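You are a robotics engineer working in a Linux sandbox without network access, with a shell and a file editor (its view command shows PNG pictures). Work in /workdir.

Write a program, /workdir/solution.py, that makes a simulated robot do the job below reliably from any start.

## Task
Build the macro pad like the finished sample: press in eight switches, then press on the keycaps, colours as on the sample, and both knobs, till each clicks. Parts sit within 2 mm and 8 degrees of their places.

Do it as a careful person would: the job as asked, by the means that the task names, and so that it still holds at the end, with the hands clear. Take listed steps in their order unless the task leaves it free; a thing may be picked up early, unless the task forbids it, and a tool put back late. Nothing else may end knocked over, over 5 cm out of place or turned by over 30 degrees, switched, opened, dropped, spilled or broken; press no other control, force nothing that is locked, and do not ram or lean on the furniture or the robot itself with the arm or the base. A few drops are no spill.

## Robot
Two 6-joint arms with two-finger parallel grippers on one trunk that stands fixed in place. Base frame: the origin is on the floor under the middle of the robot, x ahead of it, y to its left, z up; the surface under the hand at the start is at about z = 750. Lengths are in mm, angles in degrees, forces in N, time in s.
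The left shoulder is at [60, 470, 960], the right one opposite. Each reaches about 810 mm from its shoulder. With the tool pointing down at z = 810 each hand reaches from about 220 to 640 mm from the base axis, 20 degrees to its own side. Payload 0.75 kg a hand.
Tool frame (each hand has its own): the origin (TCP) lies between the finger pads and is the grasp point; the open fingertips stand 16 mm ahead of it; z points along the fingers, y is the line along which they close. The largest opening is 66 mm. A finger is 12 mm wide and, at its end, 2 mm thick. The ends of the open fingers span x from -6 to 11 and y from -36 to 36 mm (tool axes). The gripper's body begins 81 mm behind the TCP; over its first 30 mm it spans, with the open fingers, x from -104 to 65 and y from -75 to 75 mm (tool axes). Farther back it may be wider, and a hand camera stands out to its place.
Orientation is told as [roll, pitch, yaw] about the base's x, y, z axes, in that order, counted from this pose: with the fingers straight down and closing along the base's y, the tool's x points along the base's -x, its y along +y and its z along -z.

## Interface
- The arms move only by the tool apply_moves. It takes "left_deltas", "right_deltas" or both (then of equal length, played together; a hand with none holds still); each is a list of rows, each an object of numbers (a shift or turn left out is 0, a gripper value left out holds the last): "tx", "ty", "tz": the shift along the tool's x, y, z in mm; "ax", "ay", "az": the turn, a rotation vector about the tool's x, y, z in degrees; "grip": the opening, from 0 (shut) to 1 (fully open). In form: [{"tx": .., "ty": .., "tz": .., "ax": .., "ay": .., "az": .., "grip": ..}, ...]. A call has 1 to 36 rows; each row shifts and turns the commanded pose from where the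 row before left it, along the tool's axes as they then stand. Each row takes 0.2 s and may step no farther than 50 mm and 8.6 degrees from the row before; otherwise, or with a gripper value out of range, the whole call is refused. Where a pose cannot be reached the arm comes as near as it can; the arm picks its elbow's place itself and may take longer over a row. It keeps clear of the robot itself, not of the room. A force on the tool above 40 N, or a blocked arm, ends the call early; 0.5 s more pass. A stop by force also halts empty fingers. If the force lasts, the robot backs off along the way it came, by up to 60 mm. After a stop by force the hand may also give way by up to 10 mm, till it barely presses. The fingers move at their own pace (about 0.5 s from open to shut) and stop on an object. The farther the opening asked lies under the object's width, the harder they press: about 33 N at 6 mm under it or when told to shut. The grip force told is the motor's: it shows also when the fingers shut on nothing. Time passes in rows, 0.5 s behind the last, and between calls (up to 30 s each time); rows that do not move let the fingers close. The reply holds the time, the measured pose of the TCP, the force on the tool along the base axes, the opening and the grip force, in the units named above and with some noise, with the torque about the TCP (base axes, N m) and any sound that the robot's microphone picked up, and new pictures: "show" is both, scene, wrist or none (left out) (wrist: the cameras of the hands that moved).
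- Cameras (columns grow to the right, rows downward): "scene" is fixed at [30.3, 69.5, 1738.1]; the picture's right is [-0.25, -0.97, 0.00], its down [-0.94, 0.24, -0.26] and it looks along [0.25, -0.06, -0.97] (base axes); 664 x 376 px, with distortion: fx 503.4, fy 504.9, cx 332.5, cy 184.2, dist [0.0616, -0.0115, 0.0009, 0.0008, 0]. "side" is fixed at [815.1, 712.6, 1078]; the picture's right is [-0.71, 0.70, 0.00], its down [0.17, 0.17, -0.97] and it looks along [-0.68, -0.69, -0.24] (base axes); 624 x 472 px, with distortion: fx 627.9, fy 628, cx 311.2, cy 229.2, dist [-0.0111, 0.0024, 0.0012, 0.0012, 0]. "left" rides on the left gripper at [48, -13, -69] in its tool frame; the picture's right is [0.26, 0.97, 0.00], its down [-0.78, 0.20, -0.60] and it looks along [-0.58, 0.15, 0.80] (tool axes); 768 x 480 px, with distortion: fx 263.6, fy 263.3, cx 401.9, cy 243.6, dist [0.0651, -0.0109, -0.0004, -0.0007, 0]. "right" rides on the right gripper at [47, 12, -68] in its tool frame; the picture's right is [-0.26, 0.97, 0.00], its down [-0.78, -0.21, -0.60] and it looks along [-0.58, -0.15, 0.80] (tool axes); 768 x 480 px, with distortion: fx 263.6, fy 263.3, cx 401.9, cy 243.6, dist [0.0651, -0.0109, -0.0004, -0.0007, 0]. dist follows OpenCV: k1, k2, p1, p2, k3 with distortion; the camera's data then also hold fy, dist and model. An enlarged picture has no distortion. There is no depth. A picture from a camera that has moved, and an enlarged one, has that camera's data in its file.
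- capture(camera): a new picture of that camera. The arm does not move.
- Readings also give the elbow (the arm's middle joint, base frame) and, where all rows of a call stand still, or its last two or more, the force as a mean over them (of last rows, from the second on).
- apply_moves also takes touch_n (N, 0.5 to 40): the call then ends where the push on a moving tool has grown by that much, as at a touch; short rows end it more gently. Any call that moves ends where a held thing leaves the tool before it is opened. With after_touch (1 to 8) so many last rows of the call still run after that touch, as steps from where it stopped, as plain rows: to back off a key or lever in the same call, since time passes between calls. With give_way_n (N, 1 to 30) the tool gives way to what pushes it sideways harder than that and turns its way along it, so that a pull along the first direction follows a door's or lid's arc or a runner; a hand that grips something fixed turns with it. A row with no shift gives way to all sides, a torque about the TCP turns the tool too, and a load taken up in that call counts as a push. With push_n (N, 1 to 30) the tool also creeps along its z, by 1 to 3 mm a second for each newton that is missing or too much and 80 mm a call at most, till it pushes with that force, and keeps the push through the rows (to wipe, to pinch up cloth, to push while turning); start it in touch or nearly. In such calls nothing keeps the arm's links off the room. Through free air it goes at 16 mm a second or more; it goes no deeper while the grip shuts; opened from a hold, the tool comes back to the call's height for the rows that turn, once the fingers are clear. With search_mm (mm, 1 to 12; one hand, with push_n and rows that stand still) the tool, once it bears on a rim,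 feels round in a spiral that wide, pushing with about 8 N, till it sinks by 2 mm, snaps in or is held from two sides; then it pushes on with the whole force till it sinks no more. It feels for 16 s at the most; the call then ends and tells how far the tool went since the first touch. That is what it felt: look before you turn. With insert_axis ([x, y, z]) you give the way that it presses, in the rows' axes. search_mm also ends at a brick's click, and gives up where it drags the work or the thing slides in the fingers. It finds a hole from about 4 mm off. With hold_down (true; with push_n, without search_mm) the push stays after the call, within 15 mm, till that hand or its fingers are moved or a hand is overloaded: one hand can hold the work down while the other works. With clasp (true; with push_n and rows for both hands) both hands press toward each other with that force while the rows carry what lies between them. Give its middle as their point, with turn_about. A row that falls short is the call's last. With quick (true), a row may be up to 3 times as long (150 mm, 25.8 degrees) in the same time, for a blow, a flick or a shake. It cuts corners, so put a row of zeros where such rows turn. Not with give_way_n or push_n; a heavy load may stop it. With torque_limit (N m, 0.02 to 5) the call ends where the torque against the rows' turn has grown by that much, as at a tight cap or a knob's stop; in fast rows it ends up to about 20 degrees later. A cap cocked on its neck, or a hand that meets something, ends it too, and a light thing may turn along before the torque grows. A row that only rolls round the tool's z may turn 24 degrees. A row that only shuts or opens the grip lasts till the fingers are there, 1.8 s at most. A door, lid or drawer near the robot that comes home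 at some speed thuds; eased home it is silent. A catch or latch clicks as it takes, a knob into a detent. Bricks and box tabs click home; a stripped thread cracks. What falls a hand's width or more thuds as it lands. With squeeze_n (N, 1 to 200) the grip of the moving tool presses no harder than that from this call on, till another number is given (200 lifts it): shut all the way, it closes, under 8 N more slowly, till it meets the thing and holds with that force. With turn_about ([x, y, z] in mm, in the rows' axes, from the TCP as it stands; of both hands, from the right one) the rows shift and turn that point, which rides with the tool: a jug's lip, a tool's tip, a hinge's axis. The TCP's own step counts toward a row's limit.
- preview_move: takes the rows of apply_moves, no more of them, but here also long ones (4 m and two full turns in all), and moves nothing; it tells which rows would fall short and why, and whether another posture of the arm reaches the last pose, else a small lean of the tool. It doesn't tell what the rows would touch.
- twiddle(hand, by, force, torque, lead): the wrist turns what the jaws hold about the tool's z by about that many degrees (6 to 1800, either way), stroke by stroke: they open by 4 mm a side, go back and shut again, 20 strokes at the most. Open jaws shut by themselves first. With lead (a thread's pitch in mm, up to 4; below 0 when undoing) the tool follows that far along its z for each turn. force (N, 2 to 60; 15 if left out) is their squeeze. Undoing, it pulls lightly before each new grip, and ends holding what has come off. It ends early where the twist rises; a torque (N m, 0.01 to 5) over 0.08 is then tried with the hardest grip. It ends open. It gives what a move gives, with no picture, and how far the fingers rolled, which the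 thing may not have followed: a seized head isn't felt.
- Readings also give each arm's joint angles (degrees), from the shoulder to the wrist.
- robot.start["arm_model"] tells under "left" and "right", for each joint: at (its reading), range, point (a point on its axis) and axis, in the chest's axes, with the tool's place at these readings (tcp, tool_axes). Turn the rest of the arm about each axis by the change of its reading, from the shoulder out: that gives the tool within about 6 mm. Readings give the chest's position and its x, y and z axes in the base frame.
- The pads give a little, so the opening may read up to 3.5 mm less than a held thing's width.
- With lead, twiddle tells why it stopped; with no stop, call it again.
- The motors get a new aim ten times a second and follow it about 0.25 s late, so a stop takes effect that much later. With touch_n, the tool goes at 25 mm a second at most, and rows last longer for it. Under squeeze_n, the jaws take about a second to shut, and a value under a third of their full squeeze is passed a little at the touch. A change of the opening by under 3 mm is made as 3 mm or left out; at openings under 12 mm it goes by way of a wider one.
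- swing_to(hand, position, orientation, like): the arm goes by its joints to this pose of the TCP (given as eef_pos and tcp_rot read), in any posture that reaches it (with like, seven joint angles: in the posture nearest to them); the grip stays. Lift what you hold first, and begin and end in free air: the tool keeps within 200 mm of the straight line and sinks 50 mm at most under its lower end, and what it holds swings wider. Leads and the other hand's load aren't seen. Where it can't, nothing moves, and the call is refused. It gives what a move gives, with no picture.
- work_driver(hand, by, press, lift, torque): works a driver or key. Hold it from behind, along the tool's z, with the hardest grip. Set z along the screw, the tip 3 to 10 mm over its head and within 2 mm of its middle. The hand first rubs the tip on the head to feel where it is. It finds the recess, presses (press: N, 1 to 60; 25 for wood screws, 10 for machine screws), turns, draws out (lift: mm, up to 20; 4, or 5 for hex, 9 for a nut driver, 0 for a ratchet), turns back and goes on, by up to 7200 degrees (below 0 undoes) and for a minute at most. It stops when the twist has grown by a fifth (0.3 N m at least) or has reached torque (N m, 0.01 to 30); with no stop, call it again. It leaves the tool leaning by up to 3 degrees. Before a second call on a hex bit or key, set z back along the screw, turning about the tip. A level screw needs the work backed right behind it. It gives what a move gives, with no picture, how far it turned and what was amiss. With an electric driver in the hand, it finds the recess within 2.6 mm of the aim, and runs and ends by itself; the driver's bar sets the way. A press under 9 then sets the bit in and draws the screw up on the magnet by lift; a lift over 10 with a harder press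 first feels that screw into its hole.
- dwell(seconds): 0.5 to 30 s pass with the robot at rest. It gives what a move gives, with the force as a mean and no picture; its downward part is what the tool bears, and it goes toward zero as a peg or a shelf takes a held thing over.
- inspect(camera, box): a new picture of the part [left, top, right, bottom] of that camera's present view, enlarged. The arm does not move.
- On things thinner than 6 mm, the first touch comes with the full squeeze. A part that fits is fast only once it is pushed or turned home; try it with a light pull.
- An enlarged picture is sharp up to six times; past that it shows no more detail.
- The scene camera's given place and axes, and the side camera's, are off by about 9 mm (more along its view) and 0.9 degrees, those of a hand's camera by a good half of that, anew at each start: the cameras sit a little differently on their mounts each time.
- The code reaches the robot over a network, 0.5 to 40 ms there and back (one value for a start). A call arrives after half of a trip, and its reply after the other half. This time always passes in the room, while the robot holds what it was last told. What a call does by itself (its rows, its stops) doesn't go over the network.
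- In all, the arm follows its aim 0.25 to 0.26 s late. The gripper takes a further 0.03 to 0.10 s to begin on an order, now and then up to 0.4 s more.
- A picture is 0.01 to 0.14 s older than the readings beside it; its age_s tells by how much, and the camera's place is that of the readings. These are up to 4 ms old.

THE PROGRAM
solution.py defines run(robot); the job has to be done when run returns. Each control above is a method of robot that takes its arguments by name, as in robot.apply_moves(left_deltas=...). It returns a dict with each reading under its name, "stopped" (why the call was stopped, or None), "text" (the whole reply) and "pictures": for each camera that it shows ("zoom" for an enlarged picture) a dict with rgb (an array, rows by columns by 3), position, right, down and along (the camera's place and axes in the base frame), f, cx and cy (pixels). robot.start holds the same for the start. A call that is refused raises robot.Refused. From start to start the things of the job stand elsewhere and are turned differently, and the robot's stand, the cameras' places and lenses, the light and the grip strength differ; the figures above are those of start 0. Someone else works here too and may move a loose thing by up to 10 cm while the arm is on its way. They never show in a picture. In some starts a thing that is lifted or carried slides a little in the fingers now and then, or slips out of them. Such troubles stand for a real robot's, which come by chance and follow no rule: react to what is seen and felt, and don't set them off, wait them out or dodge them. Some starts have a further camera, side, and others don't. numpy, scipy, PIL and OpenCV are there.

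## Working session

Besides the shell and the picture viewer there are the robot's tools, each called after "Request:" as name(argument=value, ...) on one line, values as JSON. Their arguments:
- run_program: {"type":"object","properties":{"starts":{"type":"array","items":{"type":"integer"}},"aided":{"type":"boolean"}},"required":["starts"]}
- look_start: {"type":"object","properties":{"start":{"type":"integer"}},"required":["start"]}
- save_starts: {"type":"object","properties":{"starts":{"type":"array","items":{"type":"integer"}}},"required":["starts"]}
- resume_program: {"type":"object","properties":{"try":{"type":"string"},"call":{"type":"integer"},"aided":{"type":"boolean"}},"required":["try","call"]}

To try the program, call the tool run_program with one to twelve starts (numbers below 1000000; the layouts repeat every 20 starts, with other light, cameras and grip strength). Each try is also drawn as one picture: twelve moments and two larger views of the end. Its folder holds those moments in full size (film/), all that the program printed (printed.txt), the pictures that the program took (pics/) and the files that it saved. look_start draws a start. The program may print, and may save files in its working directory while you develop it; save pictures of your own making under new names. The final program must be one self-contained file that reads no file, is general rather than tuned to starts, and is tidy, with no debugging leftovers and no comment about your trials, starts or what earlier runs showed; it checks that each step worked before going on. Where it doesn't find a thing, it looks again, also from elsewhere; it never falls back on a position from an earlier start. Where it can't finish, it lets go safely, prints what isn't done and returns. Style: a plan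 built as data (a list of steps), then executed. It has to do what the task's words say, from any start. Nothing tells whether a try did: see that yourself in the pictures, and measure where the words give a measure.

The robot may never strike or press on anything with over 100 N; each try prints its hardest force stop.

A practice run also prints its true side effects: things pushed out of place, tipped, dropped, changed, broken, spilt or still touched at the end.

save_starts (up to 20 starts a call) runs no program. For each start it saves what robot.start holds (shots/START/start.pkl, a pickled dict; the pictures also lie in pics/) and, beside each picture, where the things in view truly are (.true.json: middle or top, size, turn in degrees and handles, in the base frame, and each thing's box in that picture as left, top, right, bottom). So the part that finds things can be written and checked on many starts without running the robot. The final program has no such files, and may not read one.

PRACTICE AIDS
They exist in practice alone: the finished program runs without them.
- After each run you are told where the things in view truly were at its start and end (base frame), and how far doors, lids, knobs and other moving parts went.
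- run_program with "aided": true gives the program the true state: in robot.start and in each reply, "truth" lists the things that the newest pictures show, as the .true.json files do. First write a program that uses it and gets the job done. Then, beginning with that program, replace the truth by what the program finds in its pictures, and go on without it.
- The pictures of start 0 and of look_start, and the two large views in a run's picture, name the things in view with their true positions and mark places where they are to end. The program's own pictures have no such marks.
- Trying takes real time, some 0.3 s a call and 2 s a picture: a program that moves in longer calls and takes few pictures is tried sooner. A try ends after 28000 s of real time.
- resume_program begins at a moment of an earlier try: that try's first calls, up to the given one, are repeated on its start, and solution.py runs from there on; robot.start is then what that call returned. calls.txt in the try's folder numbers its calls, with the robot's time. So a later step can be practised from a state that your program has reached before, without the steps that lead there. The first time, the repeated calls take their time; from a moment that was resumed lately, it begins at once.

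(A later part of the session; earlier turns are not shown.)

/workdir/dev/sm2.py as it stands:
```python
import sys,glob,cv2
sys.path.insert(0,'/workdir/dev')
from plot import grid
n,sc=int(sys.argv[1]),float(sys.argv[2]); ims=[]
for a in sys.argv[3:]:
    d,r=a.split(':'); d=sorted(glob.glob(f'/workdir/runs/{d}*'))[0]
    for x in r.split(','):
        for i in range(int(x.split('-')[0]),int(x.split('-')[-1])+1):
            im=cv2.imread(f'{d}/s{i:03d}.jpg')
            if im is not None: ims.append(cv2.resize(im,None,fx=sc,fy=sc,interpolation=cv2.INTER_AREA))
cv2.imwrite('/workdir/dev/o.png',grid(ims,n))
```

Request:
run_program(starts=[6,0,3,9])

```text
start 6: the program ran to its end; ended at 1111 s after 935 calls; force stops 0; side effects: none; picture: runs/040_start6/film.png
truly, at the start (base frame, mm): macro pad case middle [391.0, 165.0, 765.0], turned -172.0 degrees; key switch middle [321.0, 353.0, 758.0], turned 98.0 degrees; red blank keycap middle [360.0, -19.0, 760.0], turned 34.0 degrees; key switch middle [298.0, 298.0, 758.0], turned -22.0 degrees; white blank keycap middle [360.0, 71.0, 760.0], turned 149.0 degrees; key switch middle [597.0, 379.0, 758.0], turned -141.0 degrees; teal blank keycap middle [423.0, -120.0, 755.0], turned -127.0 degrees; key switch middle [330.0, 455.0, 758.0], turned 61.0 degrees; yellow blank keycap middle [504.0, 216.0, 755.0], turned 122.0 degrees; key switch middle [388.0, 561.0, 758.0], turned 162.0 degrees; teal blank keycap middle [329.0, -148.0, 755.0], turned -61.0 degrees; key switch middle [512.0, 135.0, 758.0], turned -80.0 degrees; yellow blank keycap middle [322.0, -82.0, 760.0], turned 116.0 degrees; key switch middle [482.0, 277.0, 758.0], turned -135.0 degrees; white blank keycap middle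 [328.0, 254.0, 755.0], turned -175.0 degrees; key switch middle [418.0, 259.0, 758.0], turned -35.0 degrees
truly, at the end (base frame, mm): macro pad case middle [388.0, 167.0, 765.0], turned -174.0 degrees; key switch middle [316.0, -8.0, 763.0], turned -31.0 degrees; red blank keycap middle [360.0, -19.0, 760.0], turned 34.0 degrees; key switch middle [430.0, 199.0, 771.0], turned -84.0 degrees; white blank keycap middle [360.0, 71.0, 760.0], turned 149.0 degrees; key switch middle [597.0, 379.0, 758.0], turned -141.0 degrees; teal blank keycap middle [483.0, 103.0, 755.0], turned 60.0 degrees; key switch middle [330.0, 455.0, 758.0], turned 61.0 degrees; yellow blank keycap middle [319.0, -47.0, 760.0], turned 0.0 degrees; key switch middle [388.0, 561.0, 758.0], turned 162.0 degrees; teal blank keycap middle [430.0, 199.0, 779.0], turned 7.0 degrees; key switch middle [512.0, 135.0, 758.0], turned -80.0 degrees; yellow blank keycap middle [411.0, 197.0, 779.0], turned -174.0 degrees; key switch middle [411.0, 197.0, 771.0], turned -174.0 degrees; white blank keycap middle [328.0, 254.0, 755.0], turned -175.0 degrees; key switch middle [324.0, 34.0, 763.0], turned 0.0 degrees

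start 0: the program ran to its end; ended at 2115 s after 1117 calls; force stops 0; side effects: none; picture: runs/040_start0/film.png
truly, at the start (base frame, mm): macro pad case middle [411.0, 113.0, 765.0], turned -81.0 degrees; key switch middle [257.0, 90.0, 758.0], turned 14.0 degrees; red blank keycap middle [359.0, -159.0, 755.0], turned 97.0 degrees; key switch middle [248.0, 283.0, 758.0], turned -62.0 degrees; white blank keycap middle [293.0, -94.0, 760.0], turned -177.0 degrees; key switch middle [467.0, 324.0, 758.0], turned 106.0 degrees; teal blank keycap middle [286.0, -225.0, 755.0], turned 29.0 degrees; key switch middle [494.0, 133.0, 758.0], turned 38.0 degrees; yellow blank keycap middle [290.0, 239.0, 755.0], turned 11.0 degrees; key switch middle [441.0, 219.0, 758.0], turned 11.0 degrees; teal blank keycap middle [260.0, 46.0, 755.0], turned 174.0 degrees; key switch middle [310.0, 357.0, 758.0], turned 115.0 degrees; yellow blank keycap middle [351.0, -203.0, 755.0], turned -147.0 degrees; key switch middle [256.0, 432.0, 758.0], turned 20.0 degrees; white blank keycap middle [357.0, 214.0, 755.0], turned -72.0 degrees; key switch middle [226.0, 379.0, 758.0], turned 21.0 degrees
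truly, at the end (base frame, mm): macro pad case middle [387.0, 130.0, 765.0], turned -82.0 degrees; key switch middle [413.0, -42.0, 776.0], turned -8.0 degrees; red blank keycap middle [359.0, -159.0, 755.0], turned 97.0 degrees; key switch middle [248.0, 283.0, 758.0], turned -62.0 degrees; white blank keycap middle [293.0, -94.0, 760.0], turned -177.0 degrees; key switch middle [467.0, 324.0, 758.0], turned 106.0 degrees; teal blank keycap middle [286.0, -225.0, 755.0], turned 29.0 degrees; key switch middle [354.0, 171.0, 771.0], turned -81.0 degrees; yellow blank keycap middle [480.0, 76.0, 755.0], turned -89.0 degrees; key switch middle [357.0, 152.0, 771.0], turned -82.0 degrees; teal blank keycap middle [354.0, 171.0, 779.0], turned -82.0 degrees; key switch middle [310.0, 357.0, 758.0], turned 115.0 degrees; yellow blank keycap middle [351.0, -203.0, 755.0], turned -147.0 degrees; key switch middle [256.0, 432.0, 758.0], turned 20.0 degrees; white blank keycap middle [357.0, 214.0, 755.0], turned -72.0 degrees; key switch middle [226.0, 379.0, 758.0], turned 21.0 degrees

start 3: the program ran to its end; ended at 1585 s after 1124 calls; force stops 0; side effects: pad cap is still touched; picture: runs/040_start3/film.png
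truly, at the start (base frame, mm): macro pad case middle [501.0, 86.0, 765.0], turned -90.0 degrees; key switch middle [335.0, 307.0, 758.0], turned 154.0 degrees; red blank keycap middle [410.0, 102.0, 755.0], turned -34.0 degrees; key switch middle [407.0, 211.0, 758.0], turned 156.0 degrees; white blank keycap middle [338.0, 32.0, 755.0], turned -14.0 degrees; key switch middle [489.0, -8.0, 758.0], turned 93.0 degrees; teal blank keycap middle [338.0, -192.0, 760.0], turned -178.0 degrees; key switch middle [359.0, -131.0, 763.0], turned 68.0 degrees; yellow blank keycap middle [395.0, 262.0, 755.0], turned 142.0 degrees; key switch middle [396.0, 52.0, 758.0], turned 72.0 degrees; teal blank keycap middle [385.0, -238.0, 760.0], turned 55.0 degrees; key switch middle [520.0, 367.0, 758.0], turned 3.0 degrees; yellow blank keycap middle [444.0, -196.0, 755.0], turned 72.0 degrees; key switch middle [354.0, 249.0, 758.0], turned 102.0 degrees; white blank keycap middle [410.0, -32.0, 755.0], turned 95.0 degrees; key switch middle [658.0, 198.0, 758.0], turned -30.0 degrees
truly, at the end (base frame, mm): macro pad case middle [498.0, 85.0, 765.0], turned -94.0 degrees; key switch middle [335.0, 307.0, 758.0], turned 154.0 degrees; red blank keycap middle [410.0, 102.0, 755.0], turned -34.0 degrees; key switch middle [391.0, -110.0, 763.0], turned 28.0 degrees; white blank keycap middle [338.0, 32.0, 755.0], turned -14.0 degrees; key switch middle [489.0, -8.0, 758.0], turned 93.0 degrees; teal blank keycap middle [474.0, 132.0, 779.0], turned 177.0 degrees; key switch middle [364.0, -140.0, 763.0], turned 68.0 degrees; yellow blank keycap middle [266.0, -427.0, 990.0], turned -101.0 degrees; key switch middle [474.0, 132.0, 771.0], turned 86.0 degrees; teal blank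 keycap middle [386.0, -245.0, 760.0], turned 56.0 degrees; key switch middle [601.0, 343.0, 758.0], turned 4.0 degrees; yellow blank keycap middle [473.0, 113.0, 779.0], turned 176.0 degrees; key switch middle [473.0, 113.0, 771.0], turned 177.0 degrees; white blank keycap middle [410.0, -32.0, 755.0], turned 95.0 degrees; key switch middle [658.0, 198.0, 758.0], turned -30.0 degrees

start 9: the program ran to its end; ended at 2112 s after 1520 calls; force stops 0; side effects: none; picture: runs/040_start9/film.png
truly, at the start (base frame, mm): macro pad case middle [430.0, 76.0, 765.0], turned 89.0 degrees; key switch middle [521.0, 121.0, 758.0], turned 150.0 degrees; red blank keycap middle [411.0, -245.0, 755.0], turned 178.0 degrees; key switch middle [371.0, -14.0, 758.0], turned 143.0 degrees; white blank keycap middle [363.0, -256.0, 755.0], turned -91.0 degrees; key switch middle [345.0, 140.0, 758.0], turned 118.0 degrees; teal blank keycap middle [306.0, 44.0, 755.0], turned 160.0 degrees; key switch middle [352.0, 43.0, 758.0], turned 118.0 degrees; yellow blank keycap middle [291.0, 117.0, 755.0], turned -5.0 degrees; key switch middle [395.0, 415.0, 758.0], turned -104.0 degrees; teal blank keycap middle [342.0, -217.0, 760.0], turned -11.0 degrees; key switch middle [342.0, 191.0, 758.0], turned 94.0 degrees; yellow blank keycap middle [332.0, 101.0, 755.0], turned 20.0 degrees; key switch middle [667.0, 303.0, 758.0], turned -73.0 degrees; white blank keycap middle [301.0, -4.0, 755.0], turned -1.0 degrees; key switch middle [542.0, 238.0, 758.0], turned 124.0 degrees
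truly, at the end (base frame, mm): macro pad case middle [429.0, 76.0, 765.0], turned 89.0 degrees; key switch middle [521.0, 121.0, 758.0], turned 150.0 degrees; red blank keycap middle [411.0, -245.0, 755.0], turned 178.0 degrees; key switch middle [369.0, -14.0, 758.0], turned 146.0 degrees; white blank keycap middle [363.0, -256.0, 755.0], turned -91.0 degrees; key switch middle [455.0, 31.0, 771.0], turned 179.0 degrees; teal blank keycap middle [441.0, -56.0, 773.0], turned 64.0 degrees; key switch middle [496.0, -11.0, 758.0], turned -88.0 degrees; yellow blank keycap middle [449.0, -84.0, 776.0], turned 142.0 degrees; key switch middle [395.0, 415.0, 758.0], turned -104.0 degrees; teal blank keycap middle [455.0, 31.0, 779.0], turned -1.0 degrees; key switch middle [456.0, 50.0, 771.0], turned 179.0 degrees; yellow blank keycap middle [456.0, 50.0, 779.0], turned 89.0 degrees; key switch middle [667.0, 303.0, 758.0], turned -73.0 degrees; white blank keycap middle [301.0, -4.0, 755.0], turned -1.0 degrees; key switch middle [391.0, -12.0, 757.0], turned 5.0 degrees
```

```bash
cd /workdir; for d in runs/040_*; do echo "== $d"; grep -h "^press home\|^DROPP\|Not done\|is built\|^END\|Traceback\|stopped\|CAPPED\|^put\|^take" $d/log.txt | grep -v "on purpose" | cut -c1-125; done
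```

```text
== runs/040_start0
DROPPING switch 1 [-35.  25.  31.] [432.  -3. 817.]
DROPPING switch 2 [-5. 15. 27.] [417. -36. 812.]
press home switch 2: something is under the right hand's fingers
press home switch 2: something is in the right hand's way
press home switch 2: something is in the left hand's way
press home switch 2: something is in the left hand's way
DROPPING cap 1 [-7. 22. 24.] [434. -35. 810.]
press home cap 1: the cap doesn't seem to be a loose one
press home cap 1: the cap isn't where it was seen
press home cap 1: the cap isn't where it was seen
press home cap 1: the cap isn't where it was seen
DROPPING cap 2 [-39.  22.  27.] [431.   0. 811.]
CAPPED
END t 2114.7 calls 1117 clicks 3
== runs/040_start3
press home switch 2: the switch isn't where it was seen
DROPPING switch 2 [-46.   0.  25.] [495. -38. 811.]
DROPPING cap 2 [-33.  -7.  27.] [490. -48. 811.]
press home cap 2: something is in the right hand's way
press home cap 2: something is in the right hand's way
press home cap 2: something is in the right hand's way
press home cap 2: something is in the right hand's way
DROPPING knob 2 [-50. -12.  25.] [481. -38. 813.]
press home knob 2: something is in the right hand's way
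press home knob 2: the cap isn't where it was seen
press home knob 2: something is under the right hand's fingers
press home knob 2: something is under the right hand's fingers
press home knob 2: the right hand can't get to [512.  41. 811.]
The macro pad is built.
END t 1585.2 calls 1124 clicks 6
== runs/040_start6
DROPPING switch 1 [ -5. -18.  23.] [430.  22. 808.]
DROPPING switch 2 [-2. 11. 23.] [459.  19. 809.]
DROPPING cap 1 [-46.  10.  30.] [459.  57. 818.]
DROPPING cap 2 [-23. -12.  29.] [436.  39. 815.]
press home cap 2: something is in the left hand's way
DROPPING knob 1 [-11.  -8.  28.] [440.  23. 817.]
DROPPING knob 2 [-38. -31.  29.] [420.  52. 817.]
The macro pad is built.
END t 1111.4 calls 935 clicks 6
== runs/040_start9
DROPPING switch 1 [-53. -11.  28.] [440. -45. 814.]
DROPPING switch 2 [-32.  -7.  29.] [446. -68. 815.]
DROPPING cap 1 [-53.  -5.  27.] [448. -46. 812.]
press home cap 1: the fingers don't get down around the cap
press home cap 1: something is in the right hand's way
press home cap 1: something is under the right hand's fingers
press home cap 1: something is in the right hand's way
DROPPING cap 2 [-35.   6.  27.] [448. -72. 811.]
press home cap 2: something is in the right hand's way
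press home cap 2: the cap isn't where it was seen
press home cap 2: the cap isn't where it was seen
press home cap 2: something is in the right hand's way
press home cap 2: something is in the right hand's way
press home cap 2: something is in the right hand's way
DROPPING knob 1 [-26. -19.  25.] [425. -79. 811.]
CAPPED
END t 2111.9 calls 1520 clicks 5
```

```bash
cd /workdir; for x in "9:cap 1" "0:switch 2" "3:cap 2"; do s=${x%%:*}; echo "== $s"; awk "/DROPPING ${x#*:}/{f=1} f" runs/040_start$s/log.txt | grep "^PICK\|confirm\|straddle\|^press\|lined\|sank" | head -19 | sed 's/ moved.*//; s/ lag.*//; s/ call.*//' | cut -c1-110; done
```

```text
== 9
press home cap 1: dropped on purpose
PICK cap [454.  -58.2 768.2] yaw 56 tilt 0 by right lean -8 yaw -34 strain 17.4 t 467.0
  snap 114 confirm cap 0.70 v0.99 [454.1 -59.4 767.4] yaw 56 tilt 1
  snap 115 straddle cap 0.69 v0.97 [454.1 -59.2 768.1] yaw 56 tilt 1
     lined miss [1.53 0.31] h 3.1 tries 4.1 stretch 573 tilt 9
     sank 0.50 in 7
  snap 116 straddle cap 0.62 v0.93 [453.1 -60.1 767.7] yaw 56 tilt 0
     lined miss [-0.1   0.14] h 5.9 tries 2.0 stretch 571 tilt 8
     sank 0.99 in 11
  snap 117 straddle cap 0.66 v0.92 [452.  -61.1 768. ] yaw 56 tilt 2
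     lined miss [ 0.77 -0.63] h 5.7 tries 2.1 stretch 568 tilt 9
     sank 1.05 in 11
  snap 118 straddle cap 0.65 v0.91 [452.  -61.1 768. ] yaw 56 tilt 1
     lined miss [ 0.27 -0.71] h 5.2 tries 3.0 stretch 569 tilt 9
     sank -0.63 in 5
  snap 119 straddle cap 0.67 v0.91 [451.7 -61.7 767.9] yaw 56 tilt 2
     lined miss [-0.23 -0.31] h 5.4 tries 2.1 stretch 565 tilt 9
     sank 0.43 in 11
press home cap 1: the fingers don't get down around the cap
== 0
press home switch 2: dropped on purpose
PICK switch [417.2 -41.6 770.5] yaw -8 tilt 0 by right lean -8 yaw 172 strain 6.0 t 229.8
  snap 54 confirm switch 0.71 v0.89 [418.1 -42.5 767.5] yaw -8 tilt 0
  snap 55 straddle switch 0.69 v0.85 [418.6 -41.9 768. ] yaw -8 tilt 0
     lined miss [ 0.33 -0.95] h 2.9 tries 2.0 stretch 568 tilt 8
press home switch 2: something is under the right hand's fingers
PICK switch [418.6 -41.9 768. ] yaw -8 tilt 0 by right lean -15 yaw 82 strain 36.8 t 273.8
  snap 58 confirm switch 0.75 v1.00 [420.3 -41.7 768.1] yaw -9 tilt 0
  snap 59 straddle switch 0.76 v1.00 [420.3 -41.8 768.1] yaw -9 tilt 0
press home switch 2: something is in the right hand's way
PICK switch [420.4 -41.9 768.1] yaw -9 tilt 0 by left lean 15 yaw 171 strain 26.9 t 300.1
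  snap 62 confirm switch 0.68 v0.98 [419.9 -42.7 766.6] yaw -8 tilt 0
  snap 63 straddle switch 0.63 v1.00 [419.5 -42.4 767.9] yaw -8 tilt 0
press home switch 2: something is in the left hand's way
PICK switch [419.5 -42.4 767.9] yaw -8 tilt 0 by left lean -22 yaw -98 strain 56.9 t 324.2
  snap 66 confirm switch 0.72 v1.00 [420.  -42.3 767.8] yaw -9 tilt 0
  snap 67 straddle switch 0.64 v1.00 [420.4 -42.6 768.1] yaw -9 tilt 0
press home switch 2: something is in the left hand's way
PICK switch [447.7 220.9 753.7] yaw 11 tilt 0 by left lean 0 yaw 11 strain 0.0 t 345.6
== 3
press home cap 2: dropped on purpose
PICK cap [504.4 -71.8 780.5] yaw -161 tilt 100 by right lean 22 yaw -71 strain 29.9 t 668.9
  snap 240 confirm cap 0.70 v1.00 [505.6 -72.9 778.4] yaw -160 tilt 99
  snap 241 straddle cap 0.69 v1.00 [506.1 -72.8 779.1] yaw -160 tilt 99
press home cap 2: something is in the right hand's way
PICK switch [501.  -42.6 771.5] yaw 0 tilt 0 by right lean 29 yaw -180 strain 11.1 t 702.5
  snap 244 confirm switch 0.69 v1.00 [502.  -43.1 768.1] yaw 1 tilt 0
  snap 245 straddle switch 0.68 v1.00 [501.9 -42.6 768.4] yaw 1 tilt 0
     lined miss [0.03 0.45] h 2.5 tries 2.0 stretch 550 tilt 29
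     sank 0.61 in 3
  snap 246 straddle switch 0.66 v1.00 [501.8 -42.9 768.3] yaw 1 tilt 0
PICK cap [506.1 -72.8 779.1] yaw -160 tilt 99 by right lean 22 yaw -70 strain 25.4 t 735.8
  snap 247 confirm cap 0.73 v1.00 [505.2 -78.3 779. ] yaw -166 tilt 99
  snap 248 straddle cap 0.72 v1.00 [504.8 -78.  779.1] yaw -166 tilt 100
press home cap 2: something is in the right hand's way
PICK cap [504.8 -78.  779.1] yaw -166 tilt 100 by right lean -15 yaw 104 strain 33.6 t 769.9
  snap 251 confirm cap 0.66 v1.00 [505.5 -77.1 777.4] yaw -166 tilt 100
  snap 252 straddle cap 0.66 v1.00 [505.8 -76.8 777.6] yaw -166 tilt 100
press home cap 2: something is in the right hand's way
```

```bash
cd /workdir; python3 dev/sm2.py 4 0.42 040_start9:114,116,119 040_start0:54,55,59,63 040_start3:240,241,248,252,244
```

```text
(no output)
```

View /workdir/dev/o.png

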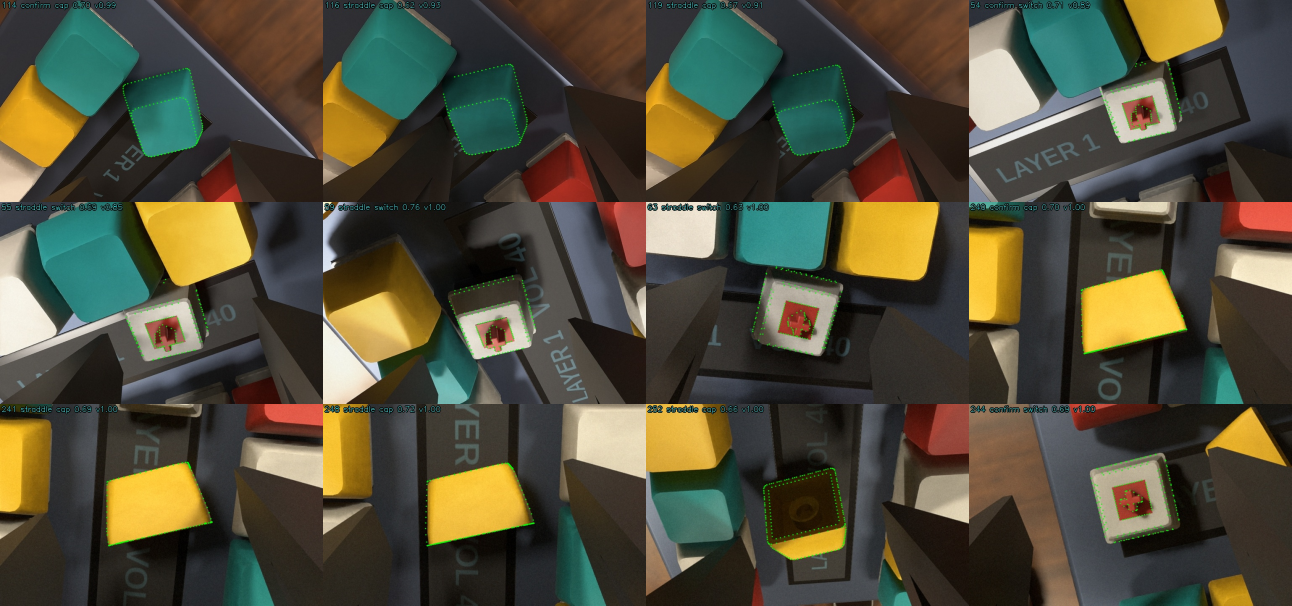

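```bash
cd /workdir && ls dev dev/src* runs | head -150 && wc -l src/* 2>/dev/null; cat dev/build.py
```

```text
dev:
a1.py
a2.py
build.py
c1.py
c2.py
c3.py
c4.py
calib.pkl
core.py
d1.py
d2.py
d3.py
d4.py
d5.py
dbg.py
ed.py
exp1.py
exp10.py
exp11.py
exp12.py
exp13.py
exp14.py
exp2.py
exp3.py
exp4.py
exp5.py
exp6.py
exp7.py
exp8.py
exp9.py
explib.py
f646.py
fall.pkl
far.py
fin.py
final_037.py
final_039.py
fing.pkl
g1.py
g2.py
g3.py
g4.py
g5.py
g6.py
g7.py
ident.py
ids.pkl
ins.py
ins2.py
k1.py
k2.py
k3.py
k4.py
l1.py
l2.py
lg.sh
lib0.py
m0.png
m12.png
m18.png
m2.py
m3.py
m6.png
meas.py
mont.py
o.png
o2.png
o3.png
p1.py
p2.py
p3.pkl
p3.py
p4.py
p5.py
plot.py
r1.py
r2.py
settle.py
sm.py
sm2.py
src_031
src_033
src_037
src_039
summ.py
sv.py
t1.py
t2.py
t3.py
t4.py
t5.py
t6.py
t_fall.py
t_fall2.py
t_fall3.py
t_fall4.py
t_pad.py
trace.py
u1.py
u2.py

dev/src_031:
10_base.py
20_shapes.py
30_fit.py
35_find.py
40_chain.py
50_arm.py
60_grasp.py
70_bench.py
80_job.py

dev/src_033:
10_base.py
20_shapes.py
30_fit.py
35_find.py
40_chain.py
50_arm.py
60_grasp.py
70_bench.py
80_job.py

dev/src_037:
10_base.py
20_shapes.py
30_fit.py
35_find.py
40_chain.py
50_arm.py
60_grasp.py
70_bench.py
80_job.py

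dev/src_039:
10_base.py
20_shapes.py
30_fit.py
35_find.py
40_chain.py
50_arm.py
60_grasp.py
70_bench.py
80_job.py

runs:
024_start0
024_start2
024_start7
   113 src/10_base.py
   181 src/20_shapes.py
   172 src/30_fit.py
   251 src/35_find.py
   218 src/40_chain.py
   307 src/50_arm.py
   142 src/60_grasp.py
   405 src/70_bench.py
   423 src/80_job.py
  2212 total
import glob,sys
parts=sorted(glob.glob('/workdir/src/[0-8]*.py'))+sys.argv[1:]
open('/workdir/solution.py','w').write(''.join(open(f).read() for f in parts))
compile(open('/workdir/solution.py').read(),'solution.py','exec')
```

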